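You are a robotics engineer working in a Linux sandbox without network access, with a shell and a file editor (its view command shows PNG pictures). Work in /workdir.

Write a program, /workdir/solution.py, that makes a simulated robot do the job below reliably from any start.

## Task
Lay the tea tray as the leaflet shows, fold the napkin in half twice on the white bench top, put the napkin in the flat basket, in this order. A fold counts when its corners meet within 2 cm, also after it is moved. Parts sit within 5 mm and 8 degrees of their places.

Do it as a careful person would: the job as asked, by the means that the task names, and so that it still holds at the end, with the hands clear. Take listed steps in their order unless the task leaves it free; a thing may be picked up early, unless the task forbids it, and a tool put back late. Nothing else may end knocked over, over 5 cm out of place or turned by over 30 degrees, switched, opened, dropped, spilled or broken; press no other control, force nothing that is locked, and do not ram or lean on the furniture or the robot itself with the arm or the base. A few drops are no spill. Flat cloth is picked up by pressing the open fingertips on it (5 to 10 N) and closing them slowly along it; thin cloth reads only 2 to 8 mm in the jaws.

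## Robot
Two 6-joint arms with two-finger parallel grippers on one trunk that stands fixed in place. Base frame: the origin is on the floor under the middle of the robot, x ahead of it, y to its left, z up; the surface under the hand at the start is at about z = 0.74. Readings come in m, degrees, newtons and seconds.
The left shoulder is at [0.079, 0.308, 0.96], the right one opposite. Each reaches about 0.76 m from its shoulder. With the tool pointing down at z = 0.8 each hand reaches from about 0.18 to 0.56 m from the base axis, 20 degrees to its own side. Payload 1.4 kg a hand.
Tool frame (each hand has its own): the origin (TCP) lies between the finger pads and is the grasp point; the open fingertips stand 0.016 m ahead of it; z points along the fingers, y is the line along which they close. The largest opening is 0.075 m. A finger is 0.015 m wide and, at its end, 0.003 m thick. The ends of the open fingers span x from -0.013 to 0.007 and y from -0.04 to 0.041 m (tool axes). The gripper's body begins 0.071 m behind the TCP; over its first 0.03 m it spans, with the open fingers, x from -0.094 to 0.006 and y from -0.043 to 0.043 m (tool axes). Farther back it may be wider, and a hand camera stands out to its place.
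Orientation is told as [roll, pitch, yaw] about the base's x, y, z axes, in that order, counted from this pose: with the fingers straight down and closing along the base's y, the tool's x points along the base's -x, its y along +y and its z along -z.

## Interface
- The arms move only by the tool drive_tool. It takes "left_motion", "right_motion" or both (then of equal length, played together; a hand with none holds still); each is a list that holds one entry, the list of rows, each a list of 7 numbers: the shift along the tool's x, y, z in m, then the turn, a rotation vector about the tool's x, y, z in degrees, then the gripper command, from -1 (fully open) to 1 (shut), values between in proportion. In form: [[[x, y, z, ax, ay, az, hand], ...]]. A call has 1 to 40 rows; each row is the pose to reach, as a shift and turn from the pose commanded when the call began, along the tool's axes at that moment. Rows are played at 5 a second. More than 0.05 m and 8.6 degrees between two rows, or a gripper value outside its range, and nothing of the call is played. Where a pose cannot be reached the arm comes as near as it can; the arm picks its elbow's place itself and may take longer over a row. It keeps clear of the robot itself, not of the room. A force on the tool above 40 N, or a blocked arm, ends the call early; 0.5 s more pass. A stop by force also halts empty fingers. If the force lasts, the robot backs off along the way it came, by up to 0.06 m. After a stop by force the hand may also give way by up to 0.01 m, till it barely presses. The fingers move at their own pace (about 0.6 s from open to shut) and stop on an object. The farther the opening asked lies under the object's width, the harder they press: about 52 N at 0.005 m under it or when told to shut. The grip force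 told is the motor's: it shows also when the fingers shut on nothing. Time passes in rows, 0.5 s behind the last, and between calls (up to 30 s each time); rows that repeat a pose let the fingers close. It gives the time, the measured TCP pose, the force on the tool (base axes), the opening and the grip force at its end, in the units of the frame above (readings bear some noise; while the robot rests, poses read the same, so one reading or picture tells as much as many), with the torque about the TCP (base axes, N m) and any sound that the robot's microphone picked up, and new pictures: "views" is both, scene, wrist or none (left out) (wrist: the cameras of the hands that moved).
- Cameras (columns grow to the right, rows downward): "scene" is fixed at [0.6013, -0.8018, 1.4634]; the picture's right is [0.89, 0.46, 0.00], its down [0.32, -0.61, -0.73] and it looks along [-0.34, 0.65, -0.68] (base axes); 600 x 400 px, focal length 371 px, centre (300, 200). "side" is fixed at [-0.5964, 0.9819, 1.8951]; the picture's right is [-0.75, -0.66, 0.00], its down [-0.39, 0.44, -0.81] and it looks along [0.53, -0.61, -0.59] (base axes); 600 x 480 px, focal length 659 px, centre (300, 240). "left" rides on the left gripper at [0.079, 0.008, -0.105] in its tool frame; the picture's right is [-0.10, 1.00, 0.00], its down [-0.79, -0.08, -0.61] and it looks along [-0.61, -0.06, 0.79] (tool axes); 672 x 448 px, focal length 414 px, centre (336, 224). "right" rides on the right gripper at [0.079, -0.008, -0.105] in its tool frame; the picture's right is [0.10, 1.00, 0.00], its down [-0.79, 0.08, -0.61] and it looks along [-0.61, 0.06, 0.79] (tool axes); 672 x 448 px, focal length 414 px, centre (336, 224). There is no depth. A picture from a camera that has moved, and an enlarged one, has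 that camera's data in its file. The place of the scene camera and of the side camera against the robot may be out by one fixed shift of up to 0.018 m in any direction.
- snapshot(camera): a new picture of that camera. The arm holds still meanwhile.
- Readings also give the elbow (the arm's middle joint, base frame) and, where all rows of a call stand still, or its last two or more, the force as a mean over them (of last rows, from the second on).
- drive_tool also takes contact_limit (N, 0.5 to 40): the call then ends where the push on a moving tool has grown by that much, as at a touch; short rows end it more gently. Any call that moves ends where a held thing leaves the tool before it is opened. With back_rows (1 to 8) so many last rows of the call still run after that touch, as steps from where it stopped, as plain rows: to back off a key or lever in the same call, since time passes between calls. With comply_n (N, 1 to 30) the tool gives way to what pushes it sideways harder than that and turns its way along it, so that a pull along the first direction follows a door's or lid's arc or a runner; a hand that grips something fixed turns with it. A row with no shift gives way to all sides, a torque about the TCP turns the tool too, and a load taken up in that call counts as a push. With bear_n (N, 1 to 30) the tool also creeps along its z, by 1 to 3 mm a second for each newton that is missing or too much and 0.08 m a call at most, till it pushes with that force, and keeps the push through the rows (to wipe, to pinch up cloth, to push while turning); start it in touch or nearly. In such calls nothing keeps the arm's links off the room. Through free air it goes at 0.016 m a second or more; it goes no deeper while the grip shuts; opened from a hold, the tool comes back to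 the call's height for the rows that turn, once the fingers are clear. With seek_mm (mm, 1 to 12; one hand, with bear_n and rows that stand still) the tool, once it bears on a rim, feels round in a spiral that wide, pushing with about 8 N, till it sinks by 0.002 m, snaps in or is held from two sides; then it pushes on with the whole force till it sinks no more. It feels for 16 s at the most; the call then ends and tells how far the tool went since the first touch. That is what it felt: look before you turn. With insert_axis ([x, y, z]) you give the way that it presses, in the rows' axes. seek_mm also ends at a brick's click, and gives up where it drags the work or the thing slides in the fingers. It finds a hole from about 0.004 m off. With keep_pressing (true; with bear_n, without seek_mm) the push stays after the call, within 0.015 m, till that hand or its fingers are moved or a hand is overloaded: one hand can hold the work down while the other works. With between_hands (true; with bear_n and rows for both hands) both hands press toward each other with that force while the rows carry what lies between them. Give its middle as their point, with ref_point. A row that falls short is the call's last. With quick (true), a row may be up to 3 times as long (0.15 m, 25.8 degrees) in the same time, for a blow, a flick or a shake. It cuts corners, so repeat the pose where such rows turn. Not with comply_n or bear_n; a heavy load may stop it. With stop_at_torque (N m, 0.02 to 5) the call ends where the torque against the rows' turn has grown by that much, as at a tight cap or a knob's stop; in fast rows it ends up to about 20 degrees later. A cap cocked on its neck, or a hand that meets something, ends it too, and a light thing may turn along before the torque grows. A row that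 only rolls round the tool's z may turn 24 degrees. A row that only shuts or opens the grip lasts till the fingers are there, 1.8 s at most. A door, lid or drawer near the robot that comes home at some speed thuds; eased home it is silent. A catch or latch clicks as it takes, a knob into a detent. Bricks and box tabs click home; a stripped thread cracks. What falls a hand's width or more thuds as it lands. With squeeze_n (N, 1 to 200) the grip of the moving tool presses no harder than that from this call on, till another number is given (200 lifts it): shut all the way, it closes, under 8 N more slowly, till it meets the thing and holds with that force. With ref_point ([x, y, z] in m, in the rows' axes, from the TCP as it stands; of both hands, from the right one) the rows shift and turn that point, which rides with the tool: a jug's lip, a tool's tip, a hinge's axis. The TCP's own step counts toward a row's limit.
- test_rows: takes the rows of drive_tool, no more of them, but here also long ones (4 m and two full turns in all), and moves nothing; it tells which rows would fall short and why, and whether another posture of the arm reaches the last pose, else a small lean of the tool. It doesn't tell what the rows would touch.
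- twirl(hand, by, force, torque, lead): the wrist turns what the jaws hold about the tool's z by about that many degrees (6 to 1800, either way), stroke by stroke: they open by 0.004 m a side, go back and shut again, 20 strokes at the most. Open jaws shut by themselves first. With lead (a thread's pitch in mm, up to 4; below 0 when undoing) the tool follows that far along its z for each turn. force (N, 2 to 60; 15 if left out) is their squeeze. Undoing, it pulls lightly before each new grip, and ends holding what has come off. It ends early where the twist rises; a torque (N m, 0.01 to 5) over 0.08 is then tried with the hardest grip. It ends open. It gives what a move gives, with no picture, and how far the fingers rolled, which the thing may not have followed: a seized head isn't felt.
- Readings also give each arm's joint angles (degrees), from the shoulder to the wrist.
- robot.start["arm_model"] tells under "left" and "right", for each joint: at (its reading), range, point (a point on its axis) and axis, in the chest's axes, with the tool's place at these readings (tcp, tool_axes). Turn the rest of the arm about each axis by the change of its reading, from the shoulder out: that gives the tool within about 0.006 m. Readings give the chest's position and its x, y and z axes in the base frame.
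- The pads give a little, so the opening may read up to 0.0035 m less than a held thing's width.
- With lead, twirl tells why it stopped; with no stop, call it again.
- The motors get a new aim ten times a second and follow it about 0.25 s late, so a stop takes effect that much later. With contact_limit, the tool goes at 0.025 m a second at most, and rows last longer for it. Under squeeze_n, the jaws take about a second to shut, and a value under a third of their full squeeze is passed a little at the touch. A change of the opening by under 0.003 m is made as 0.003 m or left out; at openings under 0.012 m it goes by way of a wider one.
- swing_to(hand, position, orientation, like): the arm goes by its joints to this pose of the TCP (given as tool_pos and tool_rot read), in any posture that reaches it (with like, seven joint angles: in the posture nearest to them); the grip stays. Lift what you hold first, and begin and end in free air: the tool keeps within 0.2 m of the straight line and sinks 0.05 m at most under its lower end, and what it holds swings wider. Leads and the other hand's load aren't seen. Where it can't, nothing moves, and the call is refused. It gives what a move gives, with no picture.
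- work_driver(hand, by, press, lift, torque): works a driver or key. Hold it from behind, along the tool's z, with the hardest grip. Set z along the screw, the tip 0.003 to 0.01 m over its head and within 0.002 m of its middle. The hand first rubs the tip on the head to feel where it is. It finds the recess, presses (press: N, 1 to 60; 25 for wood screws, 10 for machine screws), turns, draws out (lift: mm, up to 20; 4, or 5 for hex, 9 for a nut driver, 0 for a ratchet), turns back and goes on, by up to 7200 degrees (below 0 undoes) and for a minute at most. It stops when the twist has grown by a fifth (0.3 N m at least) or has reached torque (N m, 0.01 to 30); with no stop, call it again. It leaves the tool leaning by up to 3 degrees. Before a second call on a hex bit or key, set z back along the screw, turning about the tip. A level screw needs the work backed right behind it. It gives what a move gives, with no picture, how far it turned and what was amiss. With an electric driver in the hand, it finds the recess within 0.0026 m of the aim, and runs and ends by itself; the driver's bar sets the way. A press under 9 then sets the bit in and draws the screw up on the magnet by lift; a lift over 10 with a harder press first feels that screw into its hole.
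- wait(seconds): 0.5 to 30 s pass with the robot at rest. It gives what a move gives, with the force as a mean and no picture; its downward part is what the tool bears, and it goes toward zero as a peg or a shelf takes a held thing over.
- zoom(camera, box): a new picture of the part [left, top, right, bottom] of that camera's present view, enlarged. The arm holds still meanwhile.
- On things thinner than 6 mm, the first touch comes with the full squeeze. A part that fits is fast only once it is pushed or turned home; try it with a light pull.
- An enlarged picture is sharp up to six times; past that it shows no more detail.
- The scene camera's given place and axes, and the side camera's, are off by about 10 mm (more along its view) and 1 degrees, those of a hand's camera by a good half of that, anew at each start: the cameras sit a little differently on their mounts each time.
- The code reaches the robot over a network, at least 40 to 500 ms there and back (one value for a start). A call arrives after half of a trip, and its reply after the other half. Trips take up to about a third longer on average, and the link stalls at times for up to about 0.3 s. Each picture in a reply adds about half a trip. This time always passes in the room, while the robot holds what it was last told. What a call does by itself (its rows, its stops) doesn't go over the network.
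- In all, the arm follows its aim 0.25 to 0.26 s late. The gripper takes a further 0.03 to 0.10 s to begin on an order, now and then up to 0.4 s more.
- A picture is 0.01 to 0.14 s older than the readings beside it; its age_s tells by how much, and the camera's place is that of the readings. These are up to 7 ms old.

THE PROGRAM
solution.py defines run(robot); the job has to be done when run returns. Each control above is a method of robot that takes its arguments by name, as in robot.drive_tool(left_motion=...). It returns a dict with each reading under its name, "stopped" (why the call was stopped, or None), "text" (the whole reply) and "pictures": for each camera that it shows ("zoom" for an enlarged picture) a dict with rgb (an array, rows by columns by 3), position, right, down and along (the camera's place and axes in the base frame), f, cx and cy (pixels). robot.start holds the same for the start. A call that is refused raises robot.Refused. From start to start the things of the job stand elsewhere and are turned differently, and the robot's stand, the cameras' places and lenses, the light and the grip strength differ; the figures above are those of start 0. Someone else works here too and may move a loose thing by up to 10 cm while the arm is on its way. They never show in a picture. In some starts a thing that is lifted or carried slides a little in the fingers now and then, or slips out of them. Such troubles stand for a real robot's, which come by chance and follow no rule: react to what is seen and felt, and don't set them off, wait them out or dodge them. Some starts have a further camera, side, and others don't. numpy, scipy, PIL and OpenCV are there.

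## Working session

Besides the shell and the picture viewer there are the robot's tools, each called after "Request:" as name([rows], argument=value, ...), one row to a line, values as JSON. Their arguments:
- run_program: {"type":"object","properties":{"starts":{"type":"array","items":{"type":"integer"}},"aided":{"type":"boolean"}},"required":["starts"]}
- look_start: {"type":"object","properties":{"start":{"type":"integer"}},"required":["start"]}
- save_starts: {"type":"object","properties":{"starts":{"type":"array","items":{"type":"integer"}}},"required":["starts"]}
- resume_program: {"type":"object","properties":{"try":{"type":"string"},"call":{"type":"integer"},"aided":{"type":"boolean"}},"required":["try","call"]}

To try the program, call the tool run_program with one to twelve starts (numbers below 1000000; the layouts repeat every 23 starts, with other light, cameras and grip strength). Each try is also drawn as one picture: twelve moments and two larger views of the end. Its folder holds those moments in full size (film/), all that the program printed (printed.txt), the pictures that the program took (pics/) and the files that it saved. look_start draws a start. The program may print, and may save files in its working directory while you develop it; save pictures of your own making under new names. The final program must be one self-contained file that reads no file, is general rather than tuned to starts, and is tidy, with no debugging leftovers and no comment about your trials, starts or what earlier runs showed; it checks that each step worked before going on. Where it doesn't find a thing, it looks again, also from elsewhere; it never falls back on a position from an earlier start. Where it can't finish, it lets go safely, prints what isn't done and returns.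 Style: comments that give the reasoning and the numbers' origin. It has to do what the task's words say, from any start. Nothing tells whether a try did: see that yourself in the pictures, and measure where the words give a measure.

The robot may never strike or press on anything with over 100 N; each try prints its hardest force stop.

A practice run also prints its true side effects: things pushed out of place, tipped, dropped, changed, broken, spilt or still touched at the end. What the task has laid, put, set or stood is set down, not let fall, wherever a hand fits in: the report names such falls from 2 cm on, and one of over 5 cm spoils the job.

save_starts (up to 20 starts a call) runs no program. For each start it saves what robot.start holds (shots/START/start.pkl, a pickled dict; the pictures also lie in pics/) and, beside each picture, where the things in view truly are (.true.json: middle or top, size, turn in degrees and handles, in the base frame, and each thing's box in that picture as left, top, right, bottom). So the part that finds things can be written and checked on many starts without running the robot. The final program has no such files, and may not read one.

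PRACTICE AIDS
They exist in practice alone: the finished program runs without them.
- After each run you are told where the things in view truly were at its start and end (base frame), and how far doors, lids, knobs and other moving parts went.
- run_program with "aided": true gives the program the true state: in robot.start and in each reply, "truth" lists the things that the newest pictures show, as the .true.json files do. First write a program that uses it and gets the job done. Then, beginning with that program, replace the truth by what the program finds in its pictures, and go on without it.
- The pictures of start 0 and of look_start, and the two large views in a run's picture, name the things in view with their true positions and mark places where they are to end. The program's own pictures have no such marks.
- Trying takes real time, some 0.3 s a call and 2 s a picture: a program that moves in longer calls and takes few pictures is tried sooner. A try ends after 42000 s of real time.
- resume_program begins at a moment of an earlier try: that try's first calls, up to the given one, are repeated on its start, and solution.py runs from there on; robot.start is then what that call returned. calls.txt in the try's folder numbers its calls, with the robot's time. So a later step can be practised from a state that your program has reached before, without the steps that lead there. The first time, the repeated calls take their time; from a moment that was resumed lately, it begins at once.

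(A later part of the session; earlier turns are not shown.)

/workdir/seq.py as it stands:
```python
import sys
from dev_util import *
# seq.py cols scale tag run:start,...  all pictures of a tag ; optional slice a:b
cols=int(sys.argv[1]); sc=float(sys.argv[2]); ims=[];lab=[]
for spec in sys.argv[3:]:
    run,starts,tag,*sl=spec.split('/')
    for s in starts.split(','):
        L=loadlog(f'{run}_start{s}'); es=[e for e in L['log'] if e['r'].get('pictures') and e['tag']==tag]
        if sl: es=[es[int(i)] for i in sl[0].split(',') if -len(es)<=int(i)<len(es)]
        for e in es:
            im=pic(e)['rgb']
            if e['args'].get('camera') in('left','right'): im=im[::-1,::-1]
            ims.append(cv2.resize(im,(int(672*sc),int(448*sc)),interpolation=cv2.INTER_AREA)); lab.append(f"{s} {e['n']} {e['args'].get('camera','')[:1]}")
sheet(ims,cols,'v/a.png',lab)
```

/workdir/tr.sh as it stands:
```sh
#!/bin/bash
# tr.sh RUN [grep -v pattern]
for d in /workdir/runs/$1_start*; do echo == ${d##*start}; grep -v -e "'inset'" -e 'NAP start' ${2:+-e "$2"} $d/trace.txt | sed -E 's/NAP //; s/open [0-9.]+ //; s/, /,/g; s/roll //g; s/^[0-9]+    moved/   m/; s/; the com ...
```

Request:
run_program(starts=[100,102,103,104,106,108,111,112,21,19,11,8], aided=true)

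```text
start 100: the program ran to its end; ended at 42 s after 18 calls; force stops 0; side effects: tt pot is still touched; tea napkin is still touched; picture: runs/028_start100/film.png
truly, at the start (base frame, m): tea tray middle [0.321, 0.421, 0.748], turned -77.0 degrees; clay teapot middle [0.54, 0.249, 0.773], turned 10.0 degrees; tea tin middle [0.62, 0.45, 0.774], turned -54.0 degrees; small cup middle [0.296, 0.226, 0.768], turned -7.0 degrees; small cup middle [0.508, -0.215, 0.768], turned -23.0 degrees; small cup middle [0.513, -0.429, 0.768], turned -31.0 degrees; tea strainer middle [0.602, -0.327, 0.758], turned 117.0 degrees; teapot lid middle [0.499, -0.301, 0.753], turned -85.0 degrees; napkin middle [0.384, -0.001, 0.74], its own corners [[0.229, 0.158, 0.742], [0.226, -0.145, 0.741], [0.53, -0.153, 0.741], [0.532, 0.149, 0.741]], 100% lying open; white bench top top [0.528, 0.0, 0.74], turned -90.0 degrees; napkin basket top [0.299, -0.322, 0.744], turned -93.0 degrees; flat basket middle [0.299, -0.322, 0.754], turned -93.0 degrees
truly, at the end (base frame, m): tea tray middle [0.321, 0.421, 0.748], turned -77.0 degrees; clay teapot middle [0.54, 0.249, 0.773], turned 9.0 degrees; tea tin middle [0.62, 0.45, 0.774], turned -54.0 degrees; small cup middle [0.296, 0.226, 0.768], turned -7.0 degrees; small cup middle [0.508, -0.215, 0.768], turned -23.0 degrees; small cup middle [0.513, -0.429, 0.768], turned -31.0 degrees; tea strainer middle [0.602, -0.327, 0.758], turned 117.0 degrees; teapot lid middle [0.499, -0.301, 0.753], turned -85.0 degrees; napkin middle [0.391, 0.038, 0.742], its own corners [[0.556, 0.084, 0.741], [0.323, -0.109, 0.741], [0.325, -0.114, 0.742], [0.551, 0.087, 0.742]], 53% lying open; white bench top top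 [0.528, 0.0, 0.74], turned -90.0 degrees; napkin basket top [0.299, -0.322, 0.744], turned -93.0 degrees; flat basket middle [0.299, -0.322, 0.754], turned -93.0 degrees; leaflet middle [0.759, 0.009, 0.873], turned -90.0 degrees
GAVE UP f1 stopped

start 102: the program ran to its end; ended at 200 s after 93 calls; force stops 0; side effects: none; picture: runs/028_start102/film.png
truly, at the start (base frame, m): tea tray middle [0.298, 0.346, 0.748], turned -91.0 degrees; clay teapot middle [0.528, 0.232, 0.773], turned -14.0 degrees; tea tin middle [0.709, 0.344, 0.774], turned 104.0 degrees; small cup middle [0.481, 0.455, 0.768], turned 46.0 degrees; small cup middle [0.549, -0.198, 0.768], turned 107.0 degrees; small cup middle [0.663, -0.268, 0.768], turned 169.0 degrees; tea strainer middle [0.456, -0.194, 0.758], turned 5.0 degrees; teapot lid middle [0.569, -0.456, 0.753], turned -9.0 degrees; napkin middle [0.384, -0.001, 0.74], its own corners [[0.229, 0.158, 0.742], [0.226, -0.145, 0.741], [0.53, -0.153, 0.741], [0.532, 0.149, 0.741]], 100% lying open; white bench top top [0.528, 0.0, 0.74], turned -90.0 degrees; napkin basket top [0.29, -0.309, 0.744], turned -86.0 degrees; flat basket middle [0.29, -0.309, 0.754], turned -86.0 degrees
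truly, at the end (base frame, m): tea tray middle [0.298, 0.346, 0.748], turned -91.0 degrees; clay teapot middle [0.528, 0.232, 0.773], turned -14.0 degrees; tea tin middle [0.709, 0.344, 0.774], turned 104.0 degrees; small cup middle [0.481, 0.455, 0.768], turned 46.0 degrees; small cup middle [0.549, -0.198, 0.768], turned 107.0 degrees; small cup middle [0.663, -0.268, 0.768], turned 169.0 degrees; tea strainer middle [0.456, -0.194, 0.758], turned 5.0 degrees; teapot lid middle [0.569, -0.456, 0.753], turned -9.0 degrees; napkin middle [0.291, -0.331, 0.753], its own corners [[0.258, -0.258, 0.745], [0.248, -0.239, 0.745], [0.223, -0.225, 0.746], [0.278, -0.329, 0.745]], 31% lying open; white bench top top [0.528, 0.0, 0.74], turned -90.0 degrees; napkin basket top [0.29, -0.309, 0.744], turned -86.0 degrees; flat basket middle [0.29, -0.309, 0.754], turned -86.0 degrees

start 103: the program ran to its end; ended at 91 s after 41 calls; force stops 0; side effects: tea napkin is still touched; picture: runs/028_start103/film.png
truly, at the start (base frame, m): tea tray middle [0.373, 0.486, 0.748], turned 86.0 degrees; clay teapot middle [0.55, 0.246, 0.773], turned -9.0 degrees; tea tin middle [0.592, 0.383, 0.774], turned -148.0 degrees; small cup middle [0.625, 0.484, 0.768], turned -12.0 degrees; small cup middle [0.697, -0.273, 0.768], turned 96.0 degrees; small cup middle [0.554, -0.358, 0.768], turned 58.0 degrees; tea strainer middle [0.546, -0.449, 0.758], turned 82.0 degrees; teapot lid middle [0.456, -0.282, 0.753], turned -28.0 degrees; napkin middle [0.384, -0.001, 0.74], its own corners [[0.229, 0.158, 0.742], [0.226, -0.145, 0.741], [0.53, -0.153, 0.741], [0.532, 0.149, 0.741]], 100% lying open; white bench top top [0.528, 0.0, 0.74], turned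 -90.0 degrees; napkin basket top [0.283, -0.289, 0.744], turned -91.0 degrees; flat basket middle [0.283, -0.289, 0.754], turned -91.0 degrees
truly, at the end (base frame, m): tea tray middle [0.373, 0.486, 0.748], turned 86.0 degrees; clay teapot middle [0.55, 0.246, 0.773], turned -9.0 degrees; tea tin middle [0.592, 0.383, 0.774], turned -148.0 degrees; small cup middle [0.625, 0.484, 0.768], turned -12.0 degrees; small cup middle [0.697, -0.273, 0.768], turned 96.0 degrees; small cup middle [0.554, -0.358, 0.768], turned 58.0 degrees; tea strainer middle [0.546, -0.449, 0.758], turned 82.0 degrees; teapot lid middle [0.456, -0.282, 0.753], turned -28.0 degrees; napkin middle [0.508, -0.025, 0.833], its own corners [[0.457, -0.016, 0.741], [0.53, -0.027, 0.741], [0.52, 0.056, 0.779], [0.502, 0.044, 0.763]], 11% lying open; white bench top top [0.528, 0.0, 0.74], turned -90.0 degrees; napkin basket top [0.283, -0.289, 0.744], turned -91.0 degrees; leaflet middle [0.745, 0.088, 0.873], turned -92.0 degrees; flat basket middle [0.283, -0.289, 0.754], turned -91.0 degrees
GAVE UP f2 bad hang

start 104: the program ran to its end; ended at 79 s after 42 calls; force stops 0; side effects: tea napkin is still touched; picture: runs/028_start104/film.png
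truly, at the start (base frame, m): tea tray middle [0.365, 0.238, 0.748], turned -81.0 degrees; clay teapot middle [0.57, 0.172, 0.773], turned 180.0 degrees; tea tin middle [0.597, 0.432, 0.774], turned -125.0 degrees; small cup middle [0.55, 0.331, 0.768], turned -114.0 degrees; small cup middle [0.576, -0.349, 0.768], turned -113.0 degrees; small cup middle [0.656, -0.444, 0.768], turned 93.0 degrees; tea strainer middle [0.517, -0.475, 0.758], turned -150.0 degrees; teapot lid middle [0.565, -0.259, 0.753], turned 2.0 degrees; napkin middle [0.369, -0.112, 0.74], its own corners [[0.206, 0.038, 0.742], [0.219, -0.264, 0.741], [0.523, -0.256, 0.741], [0.509, 0.046, 0.741]], 100% lying open; white bench top top [0.528, -0.1, 0.74], turned -90.0 degrees; napkin basket top [0.294, -0.393, 0.744], turned -85.0 degrees; flat basket middle [0.294, -0.393, 0.754], turned -85.0 degrees
truly, at the end (base frame, m): tea tray middle [0.365, 0.238, 0.748], turned -81.0 degrees; clay teapot middle [0.57, 0.172, 0.773], turned 180.0 degrees; tea tin middle [0.597, 0.432, 0.774], turned -125.0 degrees; small cup middle [0.55, 0.331, 0.768], turned -114.0 degrees; small cup middle [0.576, -0.349, 0.768], turned -113.0 degrees; small cup middle [0.656, -0.444, 0.768], turned 93.0 degrees; tea strainer middle [0.517, -0.475, 0.758], turned -150.0 degrees; teapot lid middle [0.565, -0.259, 0.753], turned 2.0 degrees; napkin middle [0.464, 0.004, 0.794], its own corners [[0.354, 0.085, 0.741], [0.52, 0.025, 0.741], [0.478, 0.109, 0.813], [0.514, 0.046, 0.766]], 29% lying open; white bench top top [0.528, -0.1, 0.74], turned -90.0 degrees; napkin basket top [0.294, -0.393, 0.744], turned -85.0 degrees; leaflet middle [0.768, -0.122, 0.873], turned -90.0 degrees; flat basket middle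 [0.294, -0.393, 0.754], turned -85.0 degrees
GAVE UP f2 bad hang

start 106: the program ran to its end; ended at 75 s after 36 calls; force stops 0; side effects: tea napkin is still touched; picture: runs/028_start106/film.png
truly, at the start (base frame, m): tea tray middle [0.327, 0.254, 0.748], turned -98.0 degrees; clay teapot middle [0.534, 0.193, 0.773], turned -96.0 degrees; tea tin middle [0.606, 0.333, 0.774], turned -168.0 degrees; small cup middle [0.394, 0.486, 0.768], turned 21.0 degrees; small cup middle [0.506, -0.361, 0.768], turned -55.0 degrees; small cup middle [0.464, -0.528, 0.768], turned -45.0 degrees; tea strainer middle [0.67, -0.364, 0.758], turned -23.0 degrees; teapot lid middle [0.582, -0.125, 0.753], turned 14.0 degrees; napkin middle [0.363, -0.049, 0.74], its own corners [[0.215, 0.117, 0.742], [0.198, -0.185, 0.741], [0.501, -0.208, 0.741], [0.518, 0.094, 0.741]], 100% lying open; white bench top top [0.528, -0.05, 0.74], turned -90.0 degrees; napkin basket top [0.325, -0.329, 0.744], turned -83.0 degrees; flat basket middle [0.325, -0.329, 0.754], turned -83.0 degrees
truly, at the end (base frame, m): tea tray middle [0.327, 0.254, 0.748], turned -98.0 degrees; clay teapot middle [0.534, 0.193, 0.773], turned -96.0 degrees; tea tin middle [0.606, 0.333, 0.774], turned -168.0 degrees; small cup middle [0.394, 0.486, 0.768], turned 21.0 degrees; small cup middle [0.506, -0.361, 0.768], turned -55.0 degrees; small cup middle [0.464, -0.528, 0.768], turned -45.0 degrees; tea strainer middle [0.67, -0.364, 0.758], turned -23.0 degrees; teapot lid middle [0.582, -0.125, 0.753], turned 14.0 degrees; napkin middle [0.395, -0.048, 0.746], its own corners [[0.33, 0.087, 0.741], [0.532, -0.087, 0.741], [0.534, -0.076, 0.742], [0.34, 0.073,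 0.742]], 42% lying open; white bench top top [0.528, -0.05, 0.74], turned -90.0 degrees; napkin basket top [0.325, -0.329, 0.744], turned -83.0 degrees; flat basket middle [0.325, -0.329, 0.754], turned -83.0 degrees; leaflet middle [0.761, -0.023, 0.873], turned -88.0 degrees
GAVE UP f2 the left arm does not reach that far

start 108: the program ran to its end; ended at 80 s after 40 calls; force stops 0; side effects: tea napkin is still touched; picture: runs/028_start108/film.png
truly, at the start (base frame, m): tea tray middle [0.301, 0.243, 0.748], turned -93.0 degrees; clay teapot middle [0.504, 0.232, 0.773], turned -14.0 degrees; tea tin middle [0.486, 0.484, 0.774], turned 78.0 degrees; small cup middle [0.471, 0.403, 0.768], turned 0.0 degrees; small cup middle [0.513, -0.262, 0.768], turned -95.0 degrees; small cup middle [0.579, -0.177, 0.768], turned 157.0 degrees; tea strainer middle [0.474, -0.385, 0.758], turned -111.0 degrees; teapot lid middle [0.582, -0.354, 0.753], turned 156.0 degrees; napkin middle [0.384, -0.051, 0.74], its own corners [[0.229, 0.108, 0.742], [0.226, -0.195, 0.741], [0.53, -0.203, 0.741], [0.532, 0.099, 0.741]], 100% lying open; white bench top top [0.528, -0.05, 0.74], turned -90.0 degrees; napkin basket top [0.287, -0.361, 0.744], turned -91.0 degrees; flat basket middle [0.287, -0.361, 0.754], turned -91.0 degrees
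truly, at the end (base frame, m): tea tray middle [0.301, 0.243, 0.748], turned -93.0 degrees; clay teapot middle [0.504, 0.232, 0.773], turned -14.0 degrees; tea tin middle [0.486, 0.484, 0.774], turned 78.0 degrees; small cup middle [0.471, 0.403, 0.768], turned 0.0 degrees; small cup middle [0.513, -0.262, 0.768], turned -95.0 degrees; small cup middle [0.579, -0.177, 0.768], turned 157.0 degrees; tea strainer middle [0.474, -0.385, 0.758], turned -111.0 degrees; teapot lid middle [0.582, -0.354, 0.753], turned 156.0 degrees; napkin middle [0.506, -0.026, 0.824], its own corners [[0.454, -0.025, 0.741], [0.505, -0.012, 0.741], [0.517, 0.041, 0.763], [0.515, 0.059, 0.757]], 12% lying open; white bench top top [0.528, -0.05, 0.74], turned -90.0 degrees; napkin basket top [0.287, -0.361, 0.744], turned -91.0 degrees; leaflet middle [0.767, -0.05, 0.873], turned -90.0 degrees; flat basket middle [0.287, -0.361, 0.754], turned -91.0 degrees
GAVE UP f2 bad hang

start 111: the program ran to its end; ended at 236 s after 112 calls; force stops 0; side effects: none; picture: runs/028_start111/film.png
truly, at the start (base frame, m): tea tray middle [0.363, 0.283, 0.748], turned -90.0 degrees; clay teapot middle [0.565, 0.188, 0.773], turned 3.0 degrees; tea tin middle [0.764, 0.268, 0.774], turned -118.0 degrees; small cup middle [0.487, 0.484, 0.768], turned 100.0 degrees; small cup middle [0.535, -0.304, 0.768], turned -117.0 degrees; small cup middle [0.53, -0.396, 0.768], turned -152.0 degrees; tea strainer middle [0.714, -0.318, 0.758], turned -98.0 degrees; teapot lid middle [0.741, -0.41, 0.753], turned -84.0 degrees; napkin middle [0.45, -0.064, 0.74], its own corners [[0.304, 0.103, 0.742], [0.284, -0.198, 0.741], [0.587, -0.225, 0.741], [0.607, 0.077, 0.741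]], 100% lying open; white bench top top [0.578, -0.05, 0.74], turned -90.0 degrees; napkin basket top [0.342, -0.336, 0.744], turned -84.0 degrees; flat basket middle [0.342, -0.336, 0.754], turned -84.0 degrees
truly, at the end (base frame, m): tea tray middle [0.363, 0.283, 0.748], turned -90.0 degrees; clay teapot middle [0.565, 0.188, 0.773], turned 3.0 degrees; tea tin middle [0.764, 0.268, 0.774], turned -118.0 degrees; small cup middle [0.487, 0.484, 0.768], turned 100.0 degrees; small cup middle [0.535, -0.304, 0.768], turned -117.0 degrees; small cup middle [0.53, -0.396, 0.768], turned -152.0 degrees; tea strainer middle [0.714, -0.318, 0.758], turned -98.0 degrees; teapot lid middle [0.741, -0.41, 0.753], turned -84.0 degrees; napkin middle [0.329, -0.35, 0.75], its own corners [[0.39, -0.246, 0.745], [0.385, -0.292, 0.745], [0.422, -0.314, 0.746], [0.398, -0.288, 0.745]], 31% lying open; white bench top top [0.578, -0.05, 0.74], turned -90.0 degrees; napkin basket top [0.342, -0.336, 0.744], turned -84.0 degrees; flat basket middle [0.342, -0.336, 0.754], turned -84.0 degrees

start 112: the program ran to its end; ended at 219 s after 105 calls; force stops 0; side effects: tea napkin is still touched; picture: runs/028_start112/film.png
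truly, at the start (base frame, m): tea tray middle [0.319, 0.146, 0.748], turned -95.0 degrees; clay teapot middle [0.534, 0.163, 0.773], turned 176.0 degrees; tea tin middle [0.436, 0.324, 0.774], turned -13.0 degrees; small cup middle [0.615, 0.332, 0.768], turned -129.0 degrees; small cup middle [0.578, -0.316, 0.768], turned 22.0 degrees; small cup middle [0.478, -0.533, 0.768], turned 161.0 degrees; tea strainer middle [0.479, -0.415, 0.758], turned -75.0 degrees; teapot lid middle [0.579, -0.586, 0.753], turned -72.0 degrees; napkin middle [0.457, -0.143, 0.74], its own corners [[0.295, 0.008, 0.742], [0.306, -0.293, 0.741], [0.608, -0.289, 0.741], [0.599, 0.012, 0.741]], 100% lying open; white bench top top [0.528, -0.15, 0.74], turned -90.0 degrees; napkin basket top [0.32, -0.442, 0.744], turned -91.0 degrees; flat basket middle [0.32, -0.442, 0.754], turned -91.0 degrees
truly, at the end (base frame, m): tea tray middle [0.319, 0.146, 0.748], turned -95.0 degrees; clay teapot middle [0.534, 0.163, 0.773], turned 176.0 degrees; tea tin middle [0.436, 0.324, 0.774], turned -13.0 degrees; small cup middle [0.615, 0.332, 0.768], turned -129.0 degrees; small cup middle [0.578, -0.316, 0.768], turned 22.0 degrees; small cup middle [0.478, -0.533, 0.768], turned 161.0 degrees; tea strainer middle [0.479, -0.415, 0.758], turned -75.0 degrees; teapot lid middle [0.579, -0.586, 0.753], turned -72.0 degrees; napkin middle [0.323, -0.45, 0.754], its own corners [[0.413, -0.404, 0.767], [0.407, -0.402, 0.745], [0.411, -0.419, 0.745], [0.394, -0.399, 0.748]], 24% lying open; white bench top top [0.528, -0.15, 0.74], turned -90.0 degrees; napkin basket top [0.32, -0.442, 0.744], turned -91.0 degrees; flat basket middle [0.32, -0.442, 0.754], turned -91.0 degrees
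GAVE UP b the right arm does not reach that far

start 21: the program ran to its end; ended at 213 s after 104 calls; force stops 0; side effects: none; picture: runs/028_start21/film.png
truly, at the start (base frame, m): tea tray middle [0.368, 0.238, 0.748], turned -90.0 degrees; clay teapot middle [0.573, 0.18, 0.773], turned 1.0 degrees; tea tin middle [0.377, 0.45, 0.774], turned -75.0 degrees; small cup middle [0.547, 0.374, 0.768], turned 33.0 degrees; small cup middle [0.628, -0.204, 0.768], turned -59.0 degrees; small cup middle [0.593, -0.466, 0.768], turned -101.0 degrees; tea strainer middle [0.585, -0.317, 0.758], turned -25.0 degrees; teapot lid middle [0.368, -0.515, 0.753], turned -49.0 degrees; napkin middle [0.415, -0.046, 0.74], its own corners [[0.26, 0.112, 0.742], [0.257, -0.19, 0.741], [0.561, -0.198, 0.741], [0.563, 0.104, 0.741]], 100% lying open; white bench top top [0.578, -0.05, 0.74], turned -90.0 degrees; napkin basket top [0.366, -0.32, 0.744], turned -92.0 degrees; flat basket middle [0.366, -0.32, 0.754], turned -92.0 degrees; leaflet middle [0.754, 0.064, 0.873], turned -90.0 degrees
truly, at the end (base frame, m): tea tray middle [0.368, 0.238, 0.748], turned -90.0 degrees; clay teapot middle [0.573, 0.18, 0.773], turned 1.0 degrees; tea tin middle [0.377, 0.45, 0.774], turned -75.0 degrees; small cup middle [0.547, 0.374, 0.768], turned 33.0 degrees; small cup middle [0.628, -0.204, 0.768], turned -59.0 degrees; small cup middle [0.593, -0.466, 0.768], turned -101.0 degrees; tea strainer middle [0.585, -0.317, 0.758], turned -25.0 degrees; teapot lid middle [0.368, -0.515, 0.753], turned -49.0 degrees; napkin middle [0.376, -0.332, 0.751], its own corners [[0.427, -0.229, 0.757], [0.435, -0.266, 0.745], [0.46, -0.295, 0.745], [0.428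, -0.246, 0.746]], 30% lying open; white bench top top [0.578, -0.05, 0.74], turned -90.0 degrees; napkin basket top [0.366, -0.32, 0.744], turned -92.0 degrees; flat basket middle [0.366, -0.32, 0.754], turned -92.0 degrees

start 19: the program ran to its end; ended at 212 s after 107 calls; force stops 0; side effects: none; picture: runs/028_start19/film.png
truly, at the start (base frame, m): tea tray middle [0.363, 0.283, 0.748], turned -90.0 degrees; clay teapot middle [0.565, 0.188, 0.773], turned 3.0 degrees; tea tin middle [0.764, 0.268, 0.774], turned -118.0 degrees; small cup middle [0.487, 0.484, 0.768], turned 100.0 degrees; small cup middle [0.535, -0.304, 0.768], turned -117.0 degrees; small cup middle [0.53, -0.396, 0.768], turned -152.0 degrees; tea strainer middle [0.714, -0.318, 0.758], turned -98.0 degrees; teapot lid middle [0.741, -0.41, 0.753], turned -84.0 degrees; napkin middle [0.45, -0.064, 0.74], its own corners [[0.304, 0.103, 0.742], [0.284, -0.198, 0.741], [0.587, -0.225, 0.741], [0.607, 0.077, 0.741]], 100% lying open; white bench top top [0.578, -0.05, 0.74], turned -90.0 degrees; napkin basket top [0.342, -0.336, 0.744], turned -84.0 degrees; flat basket middle [0.342, -0.336, 0.754], turned -84.0 degrees
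truly, at the end (base frame, m): tea tray middle [0.363, 0.283, 0.748], turned -90.0 degrees; clay teapot middle [0.565, 0.188, 0.773], turned 3.0 degrees; tea tin middle [0.764, 0.268, 0.774], turned -118.0 degrees; small cup middle [0.487, 0.484, 0.768], turned 100.0 degrees; small cup middle [0.535, -0.304, 0.768], turned -117.0 degrees; small cup middle [0.53, -0.396, 0.768], turned -152.0 degrees; tea strainer middle [0.714, -0.318, 0.758], turned -98.0 degrees; teapot lid middle [0.741, -0.41, 0.753], turned -84.0 degrees; napkin middle [0.36, -0.362, 0.755], its own corners [[0.37, -0.262, 0.745], [0.353, -0.27, 0.745], [0.414, -0.279, 0.745], [0.374, -0.267, 0.746]], 24% lying open; white bench top top [0.578, -0.05, 0.74], turned -90.0 degrees; napkin basket top [0.342, -0.336, 0.744], turned -84.0 degrees; flat basket middle [0.342, -0.336, 0.754], turned -84.0 degrees

start 11: the program ran to its end; ended at 84 s after 40 calls; force stops 0; side effects: tea napkin is still touched; picture: runs/028_start11/film.png
truly, at the start (base frame, m): tea tray middle [0.373, 0.486, 0.748], turned 86.0 degrees; clay teapot middle [0.55, 0.246, 0.773], turned -9.0 degrees; tea tin middle [0.592, 0.383, 0.774], turned -148.0 degrees; small cup middle [0.625, 0.484, 0.768], turned -12.0 degrees; small cup middle [0.697, -0.273, 0.768], turned 96.0 degrees; small cup middle [0.554, -0.358, 0.768], turned 58.0 degrees; tea strainer middle [0.546, -0.449, 0.758], turned 82.0 degrees; teapot lid middle [0.456, -0.282, 0.753], turned -28.0 degrees; napkin middle [0.384, -0.001, 0.74], its own corners [[0.229, 0.158, 0.742], [0.226, -0.145, 0.741], [0.53, -0.153, 0.741], [0.532, 0.149, 0.741]], 100% lying open; white bench top top [0.528, 0.0, 0.74], turned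 -90.0 degrees; napkin basket top [0.283, -0.289, 0.744], turned -91.0 degrees; flat basket middle [0.283, -0.289, 0.754], turned -91.0 degrees
truly, at the end (base frame, m): tea tray middle [0.373, 0.486, 0.748], turned 86.0 degrees; clay teapot middle [0.55, 0.246, 0.773], turned -9.0 degrees; tea tin middle [0.592, 0.383, 0.774], turned -148.0 degrees; small cup middle [0.625, 0.484, 0.768], turned -12.0 degrees; small cup middle [0.697, -0.273, 0.768], turned 96.0 degrees; small cup middle [0.554, -0.358, 0.768], turned 58.0 degrees; tea strainer middle [0.546, -0.449, 0.758], turned 82.0 degrees; teapot lid middle [0.456, -0.282, 0.753], turned -28.0 degrees; napkin middle [0.494, -0.014, 0.82], its own corners [[0.556, -0.011, 0.741], [0.427, 0.015, 0.741], [0.51, -0.095, 0.75], [0.522, -0.086, 0.763]], 15% lying open; white bench top top [0.528, 0.0, 0.74], turned -90.0 degrees; napkin basket top [0.283, -0.289, 0.744], turned -91.0 degrees; leaflet middle [0.745, 0.088, 0.873], turned -92.0 degrees; flat basket middle [0.283, -0.289, 0.754], turned -91.0 degrees
GAVE UP f2 bad hang

start 8: the program ran to its end; ended at 88 s after 41 calls; force stops 0; side effects: tea napkin is still touched; picture: runs/028_start8/film.png
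truly, at the start (base frame, m): tea tray middle [0.321, 0.421, 0.748], turned -77.0 degrees; clay teapot middle [0.54, 0.249, 0.773], turned 10.0 degrees; tea tin middle [0.62, 0.45, 0.774], turned -54.0 degrees; small cup middle [0.296, 0.226, 0.768], turned -7.0 degrees; small cup middle [0.508, -0.215, 0.768], turned -23.0 degrees; small cup middle [0.513, -0.429, 0.768], turned -31.0 degrees; tea strainer middle [0.602, -0.327, 0.758], turned 117.0 degrees; teapot lid middle [0.499, -0.301, 0.753], turned -85.0 degrees; napkin middle [0.384, -0.001, 0.74], its own corners [[0.229, 0.158, 0.742], [0.226, -0.145, 0.741], [0.53, -0.153, 0.741], [0.532, 0.149, 0.741]], 100% lying open; white bench top top [0.528, 0.0, 0.74], turned -90.0 degrees; napkin basket top [0.299, -0.322, 0.744], turned -93.0 degrees; flat basket middle [0.299, -0.322, 0.754], turned -93.0 degrees
truly, at the end (base frame, m): tea tray middle [0.321, 0.421, 0.748], turned -77.0 degrees; clay teapot middle [0.54, 0.249, 0.773], turned 10.0 degrees; tea tin middle [0.62, 0.45, 0.774], turned -54.0 degrees; small cup middle [0.296, 0.226, 0.768], turned -7.0 degrees; small cup middle [0.508, -0.215, 0.768], turned -23.0 degrees; small cup middle [0.513, -0.429, 0.768], turned -31.0 degrees; tea strainer middle [0.602, -0.327, 0.758], turned 117.0 degrees; teapot lid middle [0.499, -0.301, 0.753], turned -85.0 degrees; napkin middle [0.511, -0.017, 0.836], its own corners [[0.511, -0.014, 0.741], [0.511, -0.081, 0.774], [0.506, -0.085, 0.751], [0.529, -0.075, 0.756]], 14% lying open; white bench top top [0.528, 0.0, 0.74], turned -90.0 degrees; napkin basket top [0.299, -0.322, 0.744], turned -93.0 degrees; leaflet middle [0.759, 0.009, 0.873], turned -90.0 degrees; flat basket middle [0.299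, -0.322, 0.754], turned -93.0 degrees
GAVE UP f2 bad hang
```

```bash
cd /workdir; ./tr.sh 028 "'lift'" | grep -v "FIRST\|^[0-9]* shut\|THIRD" | awk '/^==/{f=0} /FOLD1|GAVE|stopped|^==/{f=1; if($0~/^==/){f=0; print; next}} f' | sed -E 's/^[0-9]+ +//; s/ top [0-9]+//; s/\[0\.[0-9]+,-?0\.[0-9]*,0\.74\]//; s/0\.00([0-9])([0-9])/\1.\2/g; s/0\.0[5-7][0-9]*//g' | cut -c1-100 | awk '/^hang/{printf "%s |",$0; next}{print}' | cut -c1-150
```

```text
== 100
stopped None
GAVE UP stopped
== 102
FOLD1 x [-1,-4] [7,-4] y [-2,303] [-10,302] max 306
SECOND  [24,32] hem hand right drop 0
press l 24 [5.1,1.1,1.] 0.5 4.1  r 32 [-0.6,-1.6,1.] -0.1 3.6 
up [1.8,3.3]
pinched x [-3,12] [1,-6] y [259,3] [255,22] max 259
hang20 u [-17,8,3] v [-8,-15,15] z [7,2,2] max 30 |laid base 20 12 u [3,19,5] v [-8,-16,-3] max 24
hang40 u [-2,19,13] v [-7,-5,21] z [9,-2,2] max 32 |laid base 40 12 u [5,16,10] v [-6,-13,15] max 28
hang40 u [-1,24,15] v [-6,-2,25] z [10,-2,3] max 35 |laid base 40 40 u [5,17,7] v [-6,-10,15] max 26
hang40 u [1,17,12] v [-7,-4,26] z [9,-2,2] max 35 |laid long 40 12 u [5,18,8] v [-6,-10,15] max 26
hang48 u [0,20,15] v [-6,1,28] z [10,-3,3] max 37 |laid base 48 12 u [6,16,7] v [-4,-8,18] max 27
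FOLD2 u [5,16,7] v [-3,-8,18] max 27
hem [-13.,17.25,1.5]
press r 0 [-2.3,0.5,1.] 2.3 9.7 
up [4.2]
pinched u [15,7,-4] v [-4,-8,17] max 29
hang0 u [0,23,16] v [15,15,15] z [-7,34,17] max 47 |laid rim 0 u [-3,101,23] v [22,19,20] max 104
hang45 u [-1,36,-2] v [-24,9,5] z [-14,48,13] max 78 |laid direct 45 u [-51,60,-10] v [-33,9,-3] max 118
hang45 u [-13,20,-3] v [-49,-3,-7] z [-10,33,1] max 71 |laid rim 45 u [-20,91,19] v [-21,24,9] max 120
BASKET u [-16,92,20] v [-24,24,9] max 117
at [-44.,-30.]
== 103
FOLD1 x [-1,-5] [2,-4] y [4,303] [2,302] max 306
SECOND  [24,32] hem hand left drop 0
press l 24 [-0.,-0.4,1.] 0.2 9.7  r 32 [0.7,-1.6,1.] -0.3 8.9 
up [3.9,0.002]
pinched x [15,-3] [-6,18] y [-259,-1] [-238,-22] max 258
hang20 u [10,27,73] v [-83,-71,-11] z [38,22,0] max 102 |GAVE UP bad hang
== 104
FOLD1 x [2,-7] [2,-5] y [-3,303] [-3,301] max 307
SECOND  [24,32] hem hand left drop 0
press l 24 [-0.4,-0.2,1.] -0.2 4.4  r 32 [-3.7,0.4,1.] 0.1 4.3 
up [0.002,0.0]
pinched x [16,4] [-4,8] y [-239,-19] [-218,-23] max 239
hang20 u [42,6,166] v [-84,-21,-60] z [72,25,0] max 176 |GAVE UP bad hang
== 106
FOLD1 x [1,-2] [6,-2] y [7,302] [2,302] max 304
SECOND  [24,32] hem hand left drop 0
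press l 24 [-0.6,-0.3,1.] 0.1 11.1  r 32 [-0.2,-2.7,1.] -0.5 10.4 
up [0.002,2.6]
pinched x [17,-4] [-6,10] y [-267,-1] [-244,-14] max 266
GAVE UP the left arm does not reach that far
== 108
FOLD1 x [25,-7] [4,-9] y [-33,298] [-11,300] max 308
SECOND  [24,24] hem hand left drop 0
press l 24 [0.9,1.7,1.] 0.5 6.7  r 24 [-1.3,1.,1.] 0.5 6.6 
up [1.9,1.9]
pinched x [13,29] [5,11] y [-265,-5] [-257,12] max 270
hang20 u [-12,-10,51] v [-53,-71,13] z [22,16,0] max 105 |GAVE UP bad hang
== 11
FOLD1 x [-9,-3] [6,-1] y [-11,303] [-26,301] max 304
SECOND  [24,32] hem hand right drop 0
press l 24 [-0.5,0.3,1.] -0.3 16.8  r 32 [0.,-0.5,1.] -0.3 17.6 
up [1.8,1.8]
pinched x [-23,1] [9,-12] y [260,30] [228,44] max 261
hang20 u [34,46,129] v [75,84,-26] z [22,9,0] max 140 |GAVE UP bad hang
== 111
FOLD1 x [-1,-8] [0,-7] y [2,303] [0,302] max 309
SECOND  [24,32] hem hand left drop 0
press r 32 [0.1,1.1,1.] -0.2 9.7 
halt r 32 [-0.6,1.2,2.3] -0.4 2.4 5.3
press r 32 [5.1,-2.9,1.] -0.8 10.3 4.8
up [0.0]
tent x [9,-1] [7,2] y [-303,5] [-302,3] max 310
press l 24 [-0.6,0.6,1.] -0.1 6.5 
up [2.6]
pinched x [15,1] [9,5] y [-237,6] [-230,2] max 245
hang20 u [11,24,-2] v [-29,5,-20] z [13,-21,-39] max 54 |laid base 20 12 u [16,-6,-39] v [-28,17,-13] max 57
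hang40 u [11,21,17] v [-15,16,-22] z [7,-32,-40] max 50 |laid base 40 12 u [7,-4,-35] v [-23,14,-22] max 47
hang40 u [13,30,30] v [-12,18,-18] z [7,-34,-43] max 55 |laid base 40 40 u [6,-2,-33] v [-19,2,-20] max 39
hang40 u [13,4,-15] v [-12,14,-20] z [5,-31,-39] max 52 |laid long 40 12 u [5,-6,-40] v [-19,5,-16] max 45
hang48 u [11,8,-17] v [-9,20,-17] z [4,-37,-40] max 52 |laid base 48 12 u [3,2,-43] v [-17,5,-13] max 48
FOLD2 u [1,3,-43] v [-18,6,-11] max 49
hem [-34.25,35.75,1.25]
press r 0 [-0.7,-0.6,1.] 2.1 8.6 
up [2.6]
pinched u [4,2,-45] v [-22,5,-5] max 51
hang0 u [-53,-29,-17] v [-19,12,-6] z [29,44,36] max 63 |laid rim 0 u [39,56,38] v [-3,10,-22] max 57
hang45 u [-5,31,21] v [-1,4,-18] z [44,37,33] max 48 |laid direct 45 u [-7,5,-8] v [4,14,-14] max 31
hang45 u [-49,-15,-20] v [24,30,4] z [23,16,10] max 59 |laid rim 45 u [44,72,45] v [5,26,-8] max 76
BASKET u [43,71,45] v [4,25,-9] max 75
at [-42.,66.]
== 112
FOLD1 x [-3,-3] [0,-1] y [3,303] [0,301] max 304
SECOND  [24,24] hem hand left drop 0
press r 24 [0.6,1.,1.] 0.2 9.6 
halt r 24 [0.2,-0.8,1.7] -0.4 0.1 0.0
press r 24 [0.5,-2.2,1.] -0.4 7.3 0.0
up [0.0]
tent x [5,-6] [2,2] y [-304,3] [-300,-5] max 305
press l 24 [-0.5,-1.1,1.] -0.3 6.5 
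up [2.1]
pinched x [5,-7] [3,1] y [-250,-1] [-248,-9] max 253
hang20 u [-13,9,-19] v [-9,1,-23] z [10,7,3] max 37 |laid base 20 12 u [7,29,8] v [-18,-18,-36] max 36
hang40 u [-17,5,-22] v [-11,-4,-31] z [10,9,8] max 38 |laid base 40 12 u [3,19,12] v [-9,1,-37] max 38
hang40 u [-10,15,-16] v [-7,11,-30] z [9,2,7] max 51 |laid base 40 40 u [1,17,12] v [-6,3,-37] max 40
hang40 u [-16,14,-20] v [-6,14,-26] z [9,1,7] max 52 |laid long 40 12 u [1,14,9] v [-4,9,-33] max 42
hang48 u [-11,23,-9] v [-10,24,-25] z [9,-4,2] max 58 |laid base 48 12 u [3,11,8] v [-3,24,-29] max 53
FOLD2 u [2,11,8] v [-3,25,-28] max 53
hem [-22.25,35.5,2.75]
press r 0 [-3.1,-0.1,1.] 2.1 10.1 
up [2.5]
pinched u [8,17,10] v [-1,15,-22] max 44
hang0 u [-11,11,10] v [-39,-15,-23] z [-13,0,-11] max 42 |laid rim 0 u [-7,27,-3] v [-27,0,-11] max 43
hang45 u [-36,0,-8] v [-25,-13,-8] z [-5,1,-4] max 44 |laid direct 45 u [-44,-1,-10] v [0,9,-11] max 44
hang45 u [-27,18,-3] v [-29,-35,-16] z [-4,-1,-1] max 45 |laid rim 45 u [-3,17,-1] v [-20,-2,-7] max 27
GAVE UP the right arm does not reach that far
== 19
FOLD1 x [-1,-4] [2,-2] y [2,303] [-1,301] max 305
SECOND  [24,32] hem hand left drop 0
press r 32 [-2.1,1.1,1.] 0.5 8.1 
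up [1.6]
tent x [13,-4] [5,6] y [-301,4] [-293,-6] max 305
press l 24 [1.,0.1,1.] 0.1 6.4 
up [2.8]
pinched x [18,-1] [0,9] y [-257,-2] [-239,-11] max 256
hang20 u [-16,29,8] v [-14,12,-4] z [8,23,-1] max 54 |laid base 20 12 u [4,66,10] v [-20,40,-2] max 86
hang40 u [-15,26,-2] v [-27,3,-27] z [12,23,-1] max 51 |laid base 40 12 u [7,54,8] v [-26,41,-18] max 81
hang40 u [-11,22,1] v [-29,-2,-30] z [12,23,-1] max 44 |laid base 40 40 u [7,51,9] v [-29,29,-23] max 72
hang40 u [-12,23,9] v [-31,-6,-32] z [13,21,-2] max 43 |laid long 40 12 u [7,42,6] v [-27,28,-21] max 65
hang48 u [-9,22,9] v [-30,-9,-33] z [14,18,-2] max 37 |laid base 48 12 u [8,43,7] v [-29,20,-26] max 60
FOLD2 u [6,45,7] v [-30,20,-25] max 63
hem [-20.5,-15.25,1.25]
press r 0 [-2.6,1.4,1.] 2.1 10.9 
up [2.8]
pinched u [-3,46,-2] v [-27,4,-25] max 57
hang0 u [-3,23,1] v [-5,21,-9] z [15,14,10] max 37 |laid rim 0 u [1,46,15] v [-7,16,-8] max 50
hang45 u [-2,36,0] v [-4,27,-11] z [18,7,10] max 52 |laid direct 45 u [4,35,9] v [4,31,-5] max 46
hang45 u [-8,33,2] v [-2,33,-9] z [12,1,3] max 54 |laid rim 45 u [5,23,9] v [1,46,-14] max 61
BASKET u [5,21,6] v [3,42,-18] max 61
at [-62.,44.]
== 21
FOLD1 x [0,-6] [1,-4] y [-4,303] [-5,301] max 306
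SECOND  [24,32] hem hand left drop 0
press r 32 [-3.8,2.7,1.] 0.4 6.2 
up [0.002]
tent x [11,-3] [6,7] y [-280,20] [-275,10] max 286
press l 24 [0.6,1.3,1.] 0.2 6.8 
up [2.5]
pinched x [17,-1] [10,26] y [-220,29] [-213,2] max 229
hang20 u [3,23,-1] v [-17,-18,-44] z [-5,-15,-37] max 57 |laid base 20 12 u [-10,54,-32] v [-22,-19,-34] max 87
hang40 u [4,41,-3] v [-19,-31,-47] z [-8,-16,-40] max 61 |laid base 40 12 u [-10,38,-37] v [-19,-24,-37] max 76
hang40 u [4,32,-6] v [-18,-32,-51] z [-8,-14,-39] max 64 |laid base 40 40 u [-13,36,-38] v [-21,-27,-40] max 75
hang40 u [6,32,-12] v [-16,-30,-47] z [-12,-17,-39] max 62 |laid long 40 12 u [-12,10,-40] v [-26,-24,-37] max 54
hang48 u [3,24,-14] v [-17,-30,-49] z [-11,-21,-40] max 64 |laid base 48 12 u [-20,11,-45] v [-15,-19,-36] max 58
FOLD2 u [-24,13,-42] v [-22,-19,-37] max 57
hem [-40.75,-9.5,1.5]
press r 0 [-0.3,-2.1,1.] 1.6 9.8 
up [2.2]
pinched u [-12,3,-47] v [-17,-25,-29] max 55
hang0 u [-13,12,19] v [-13,16,-18] z [15,42,25] max 47 |laid rim 0 u [25,68,41] v [-2,2,-21] max 68
hang45 u [-15,50,20] v [-2,16,13] z [35,44,42] max 68 |laid direct 45 u [-3,53,22] v [-1,44,19] max 72
hang45 u [-40,33,1] v [-5,21,17] z [11,14,13] max 77 |laid rim 45 u [17,65,37] v [3,36,10] max 75
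BASKET u [17,65,37] v [2,35,9] max 74
at [-67.,69.]
== 8
FOLD1 x [24,-12] [13,-31] y [4,280] [14,299] max 310
SECOND  [24,32] hem hand right drop 0
press l 24 [-0.,0.3,1.] 0.2 10.2  r 32 [1.1,0.6,1.] 0.1 10.0 
up [1.7,2.8]
pinched x [-21,-37] [-21,-20] y [261,8] [261,-8] max 283
hang20 u [-18,5,0] v [61,71,67] z [15,10,33] max 74 |GAVE UP bad hang
```

```bash
cd /workdir && python3 seq.py 4 0.48 028/102/f2/0,1,2,3,4,6 028/102/b/0,1 028/19/f2/0,1,2,7 028/112/f2/1,2,3,4
```

```text
(no output)
```

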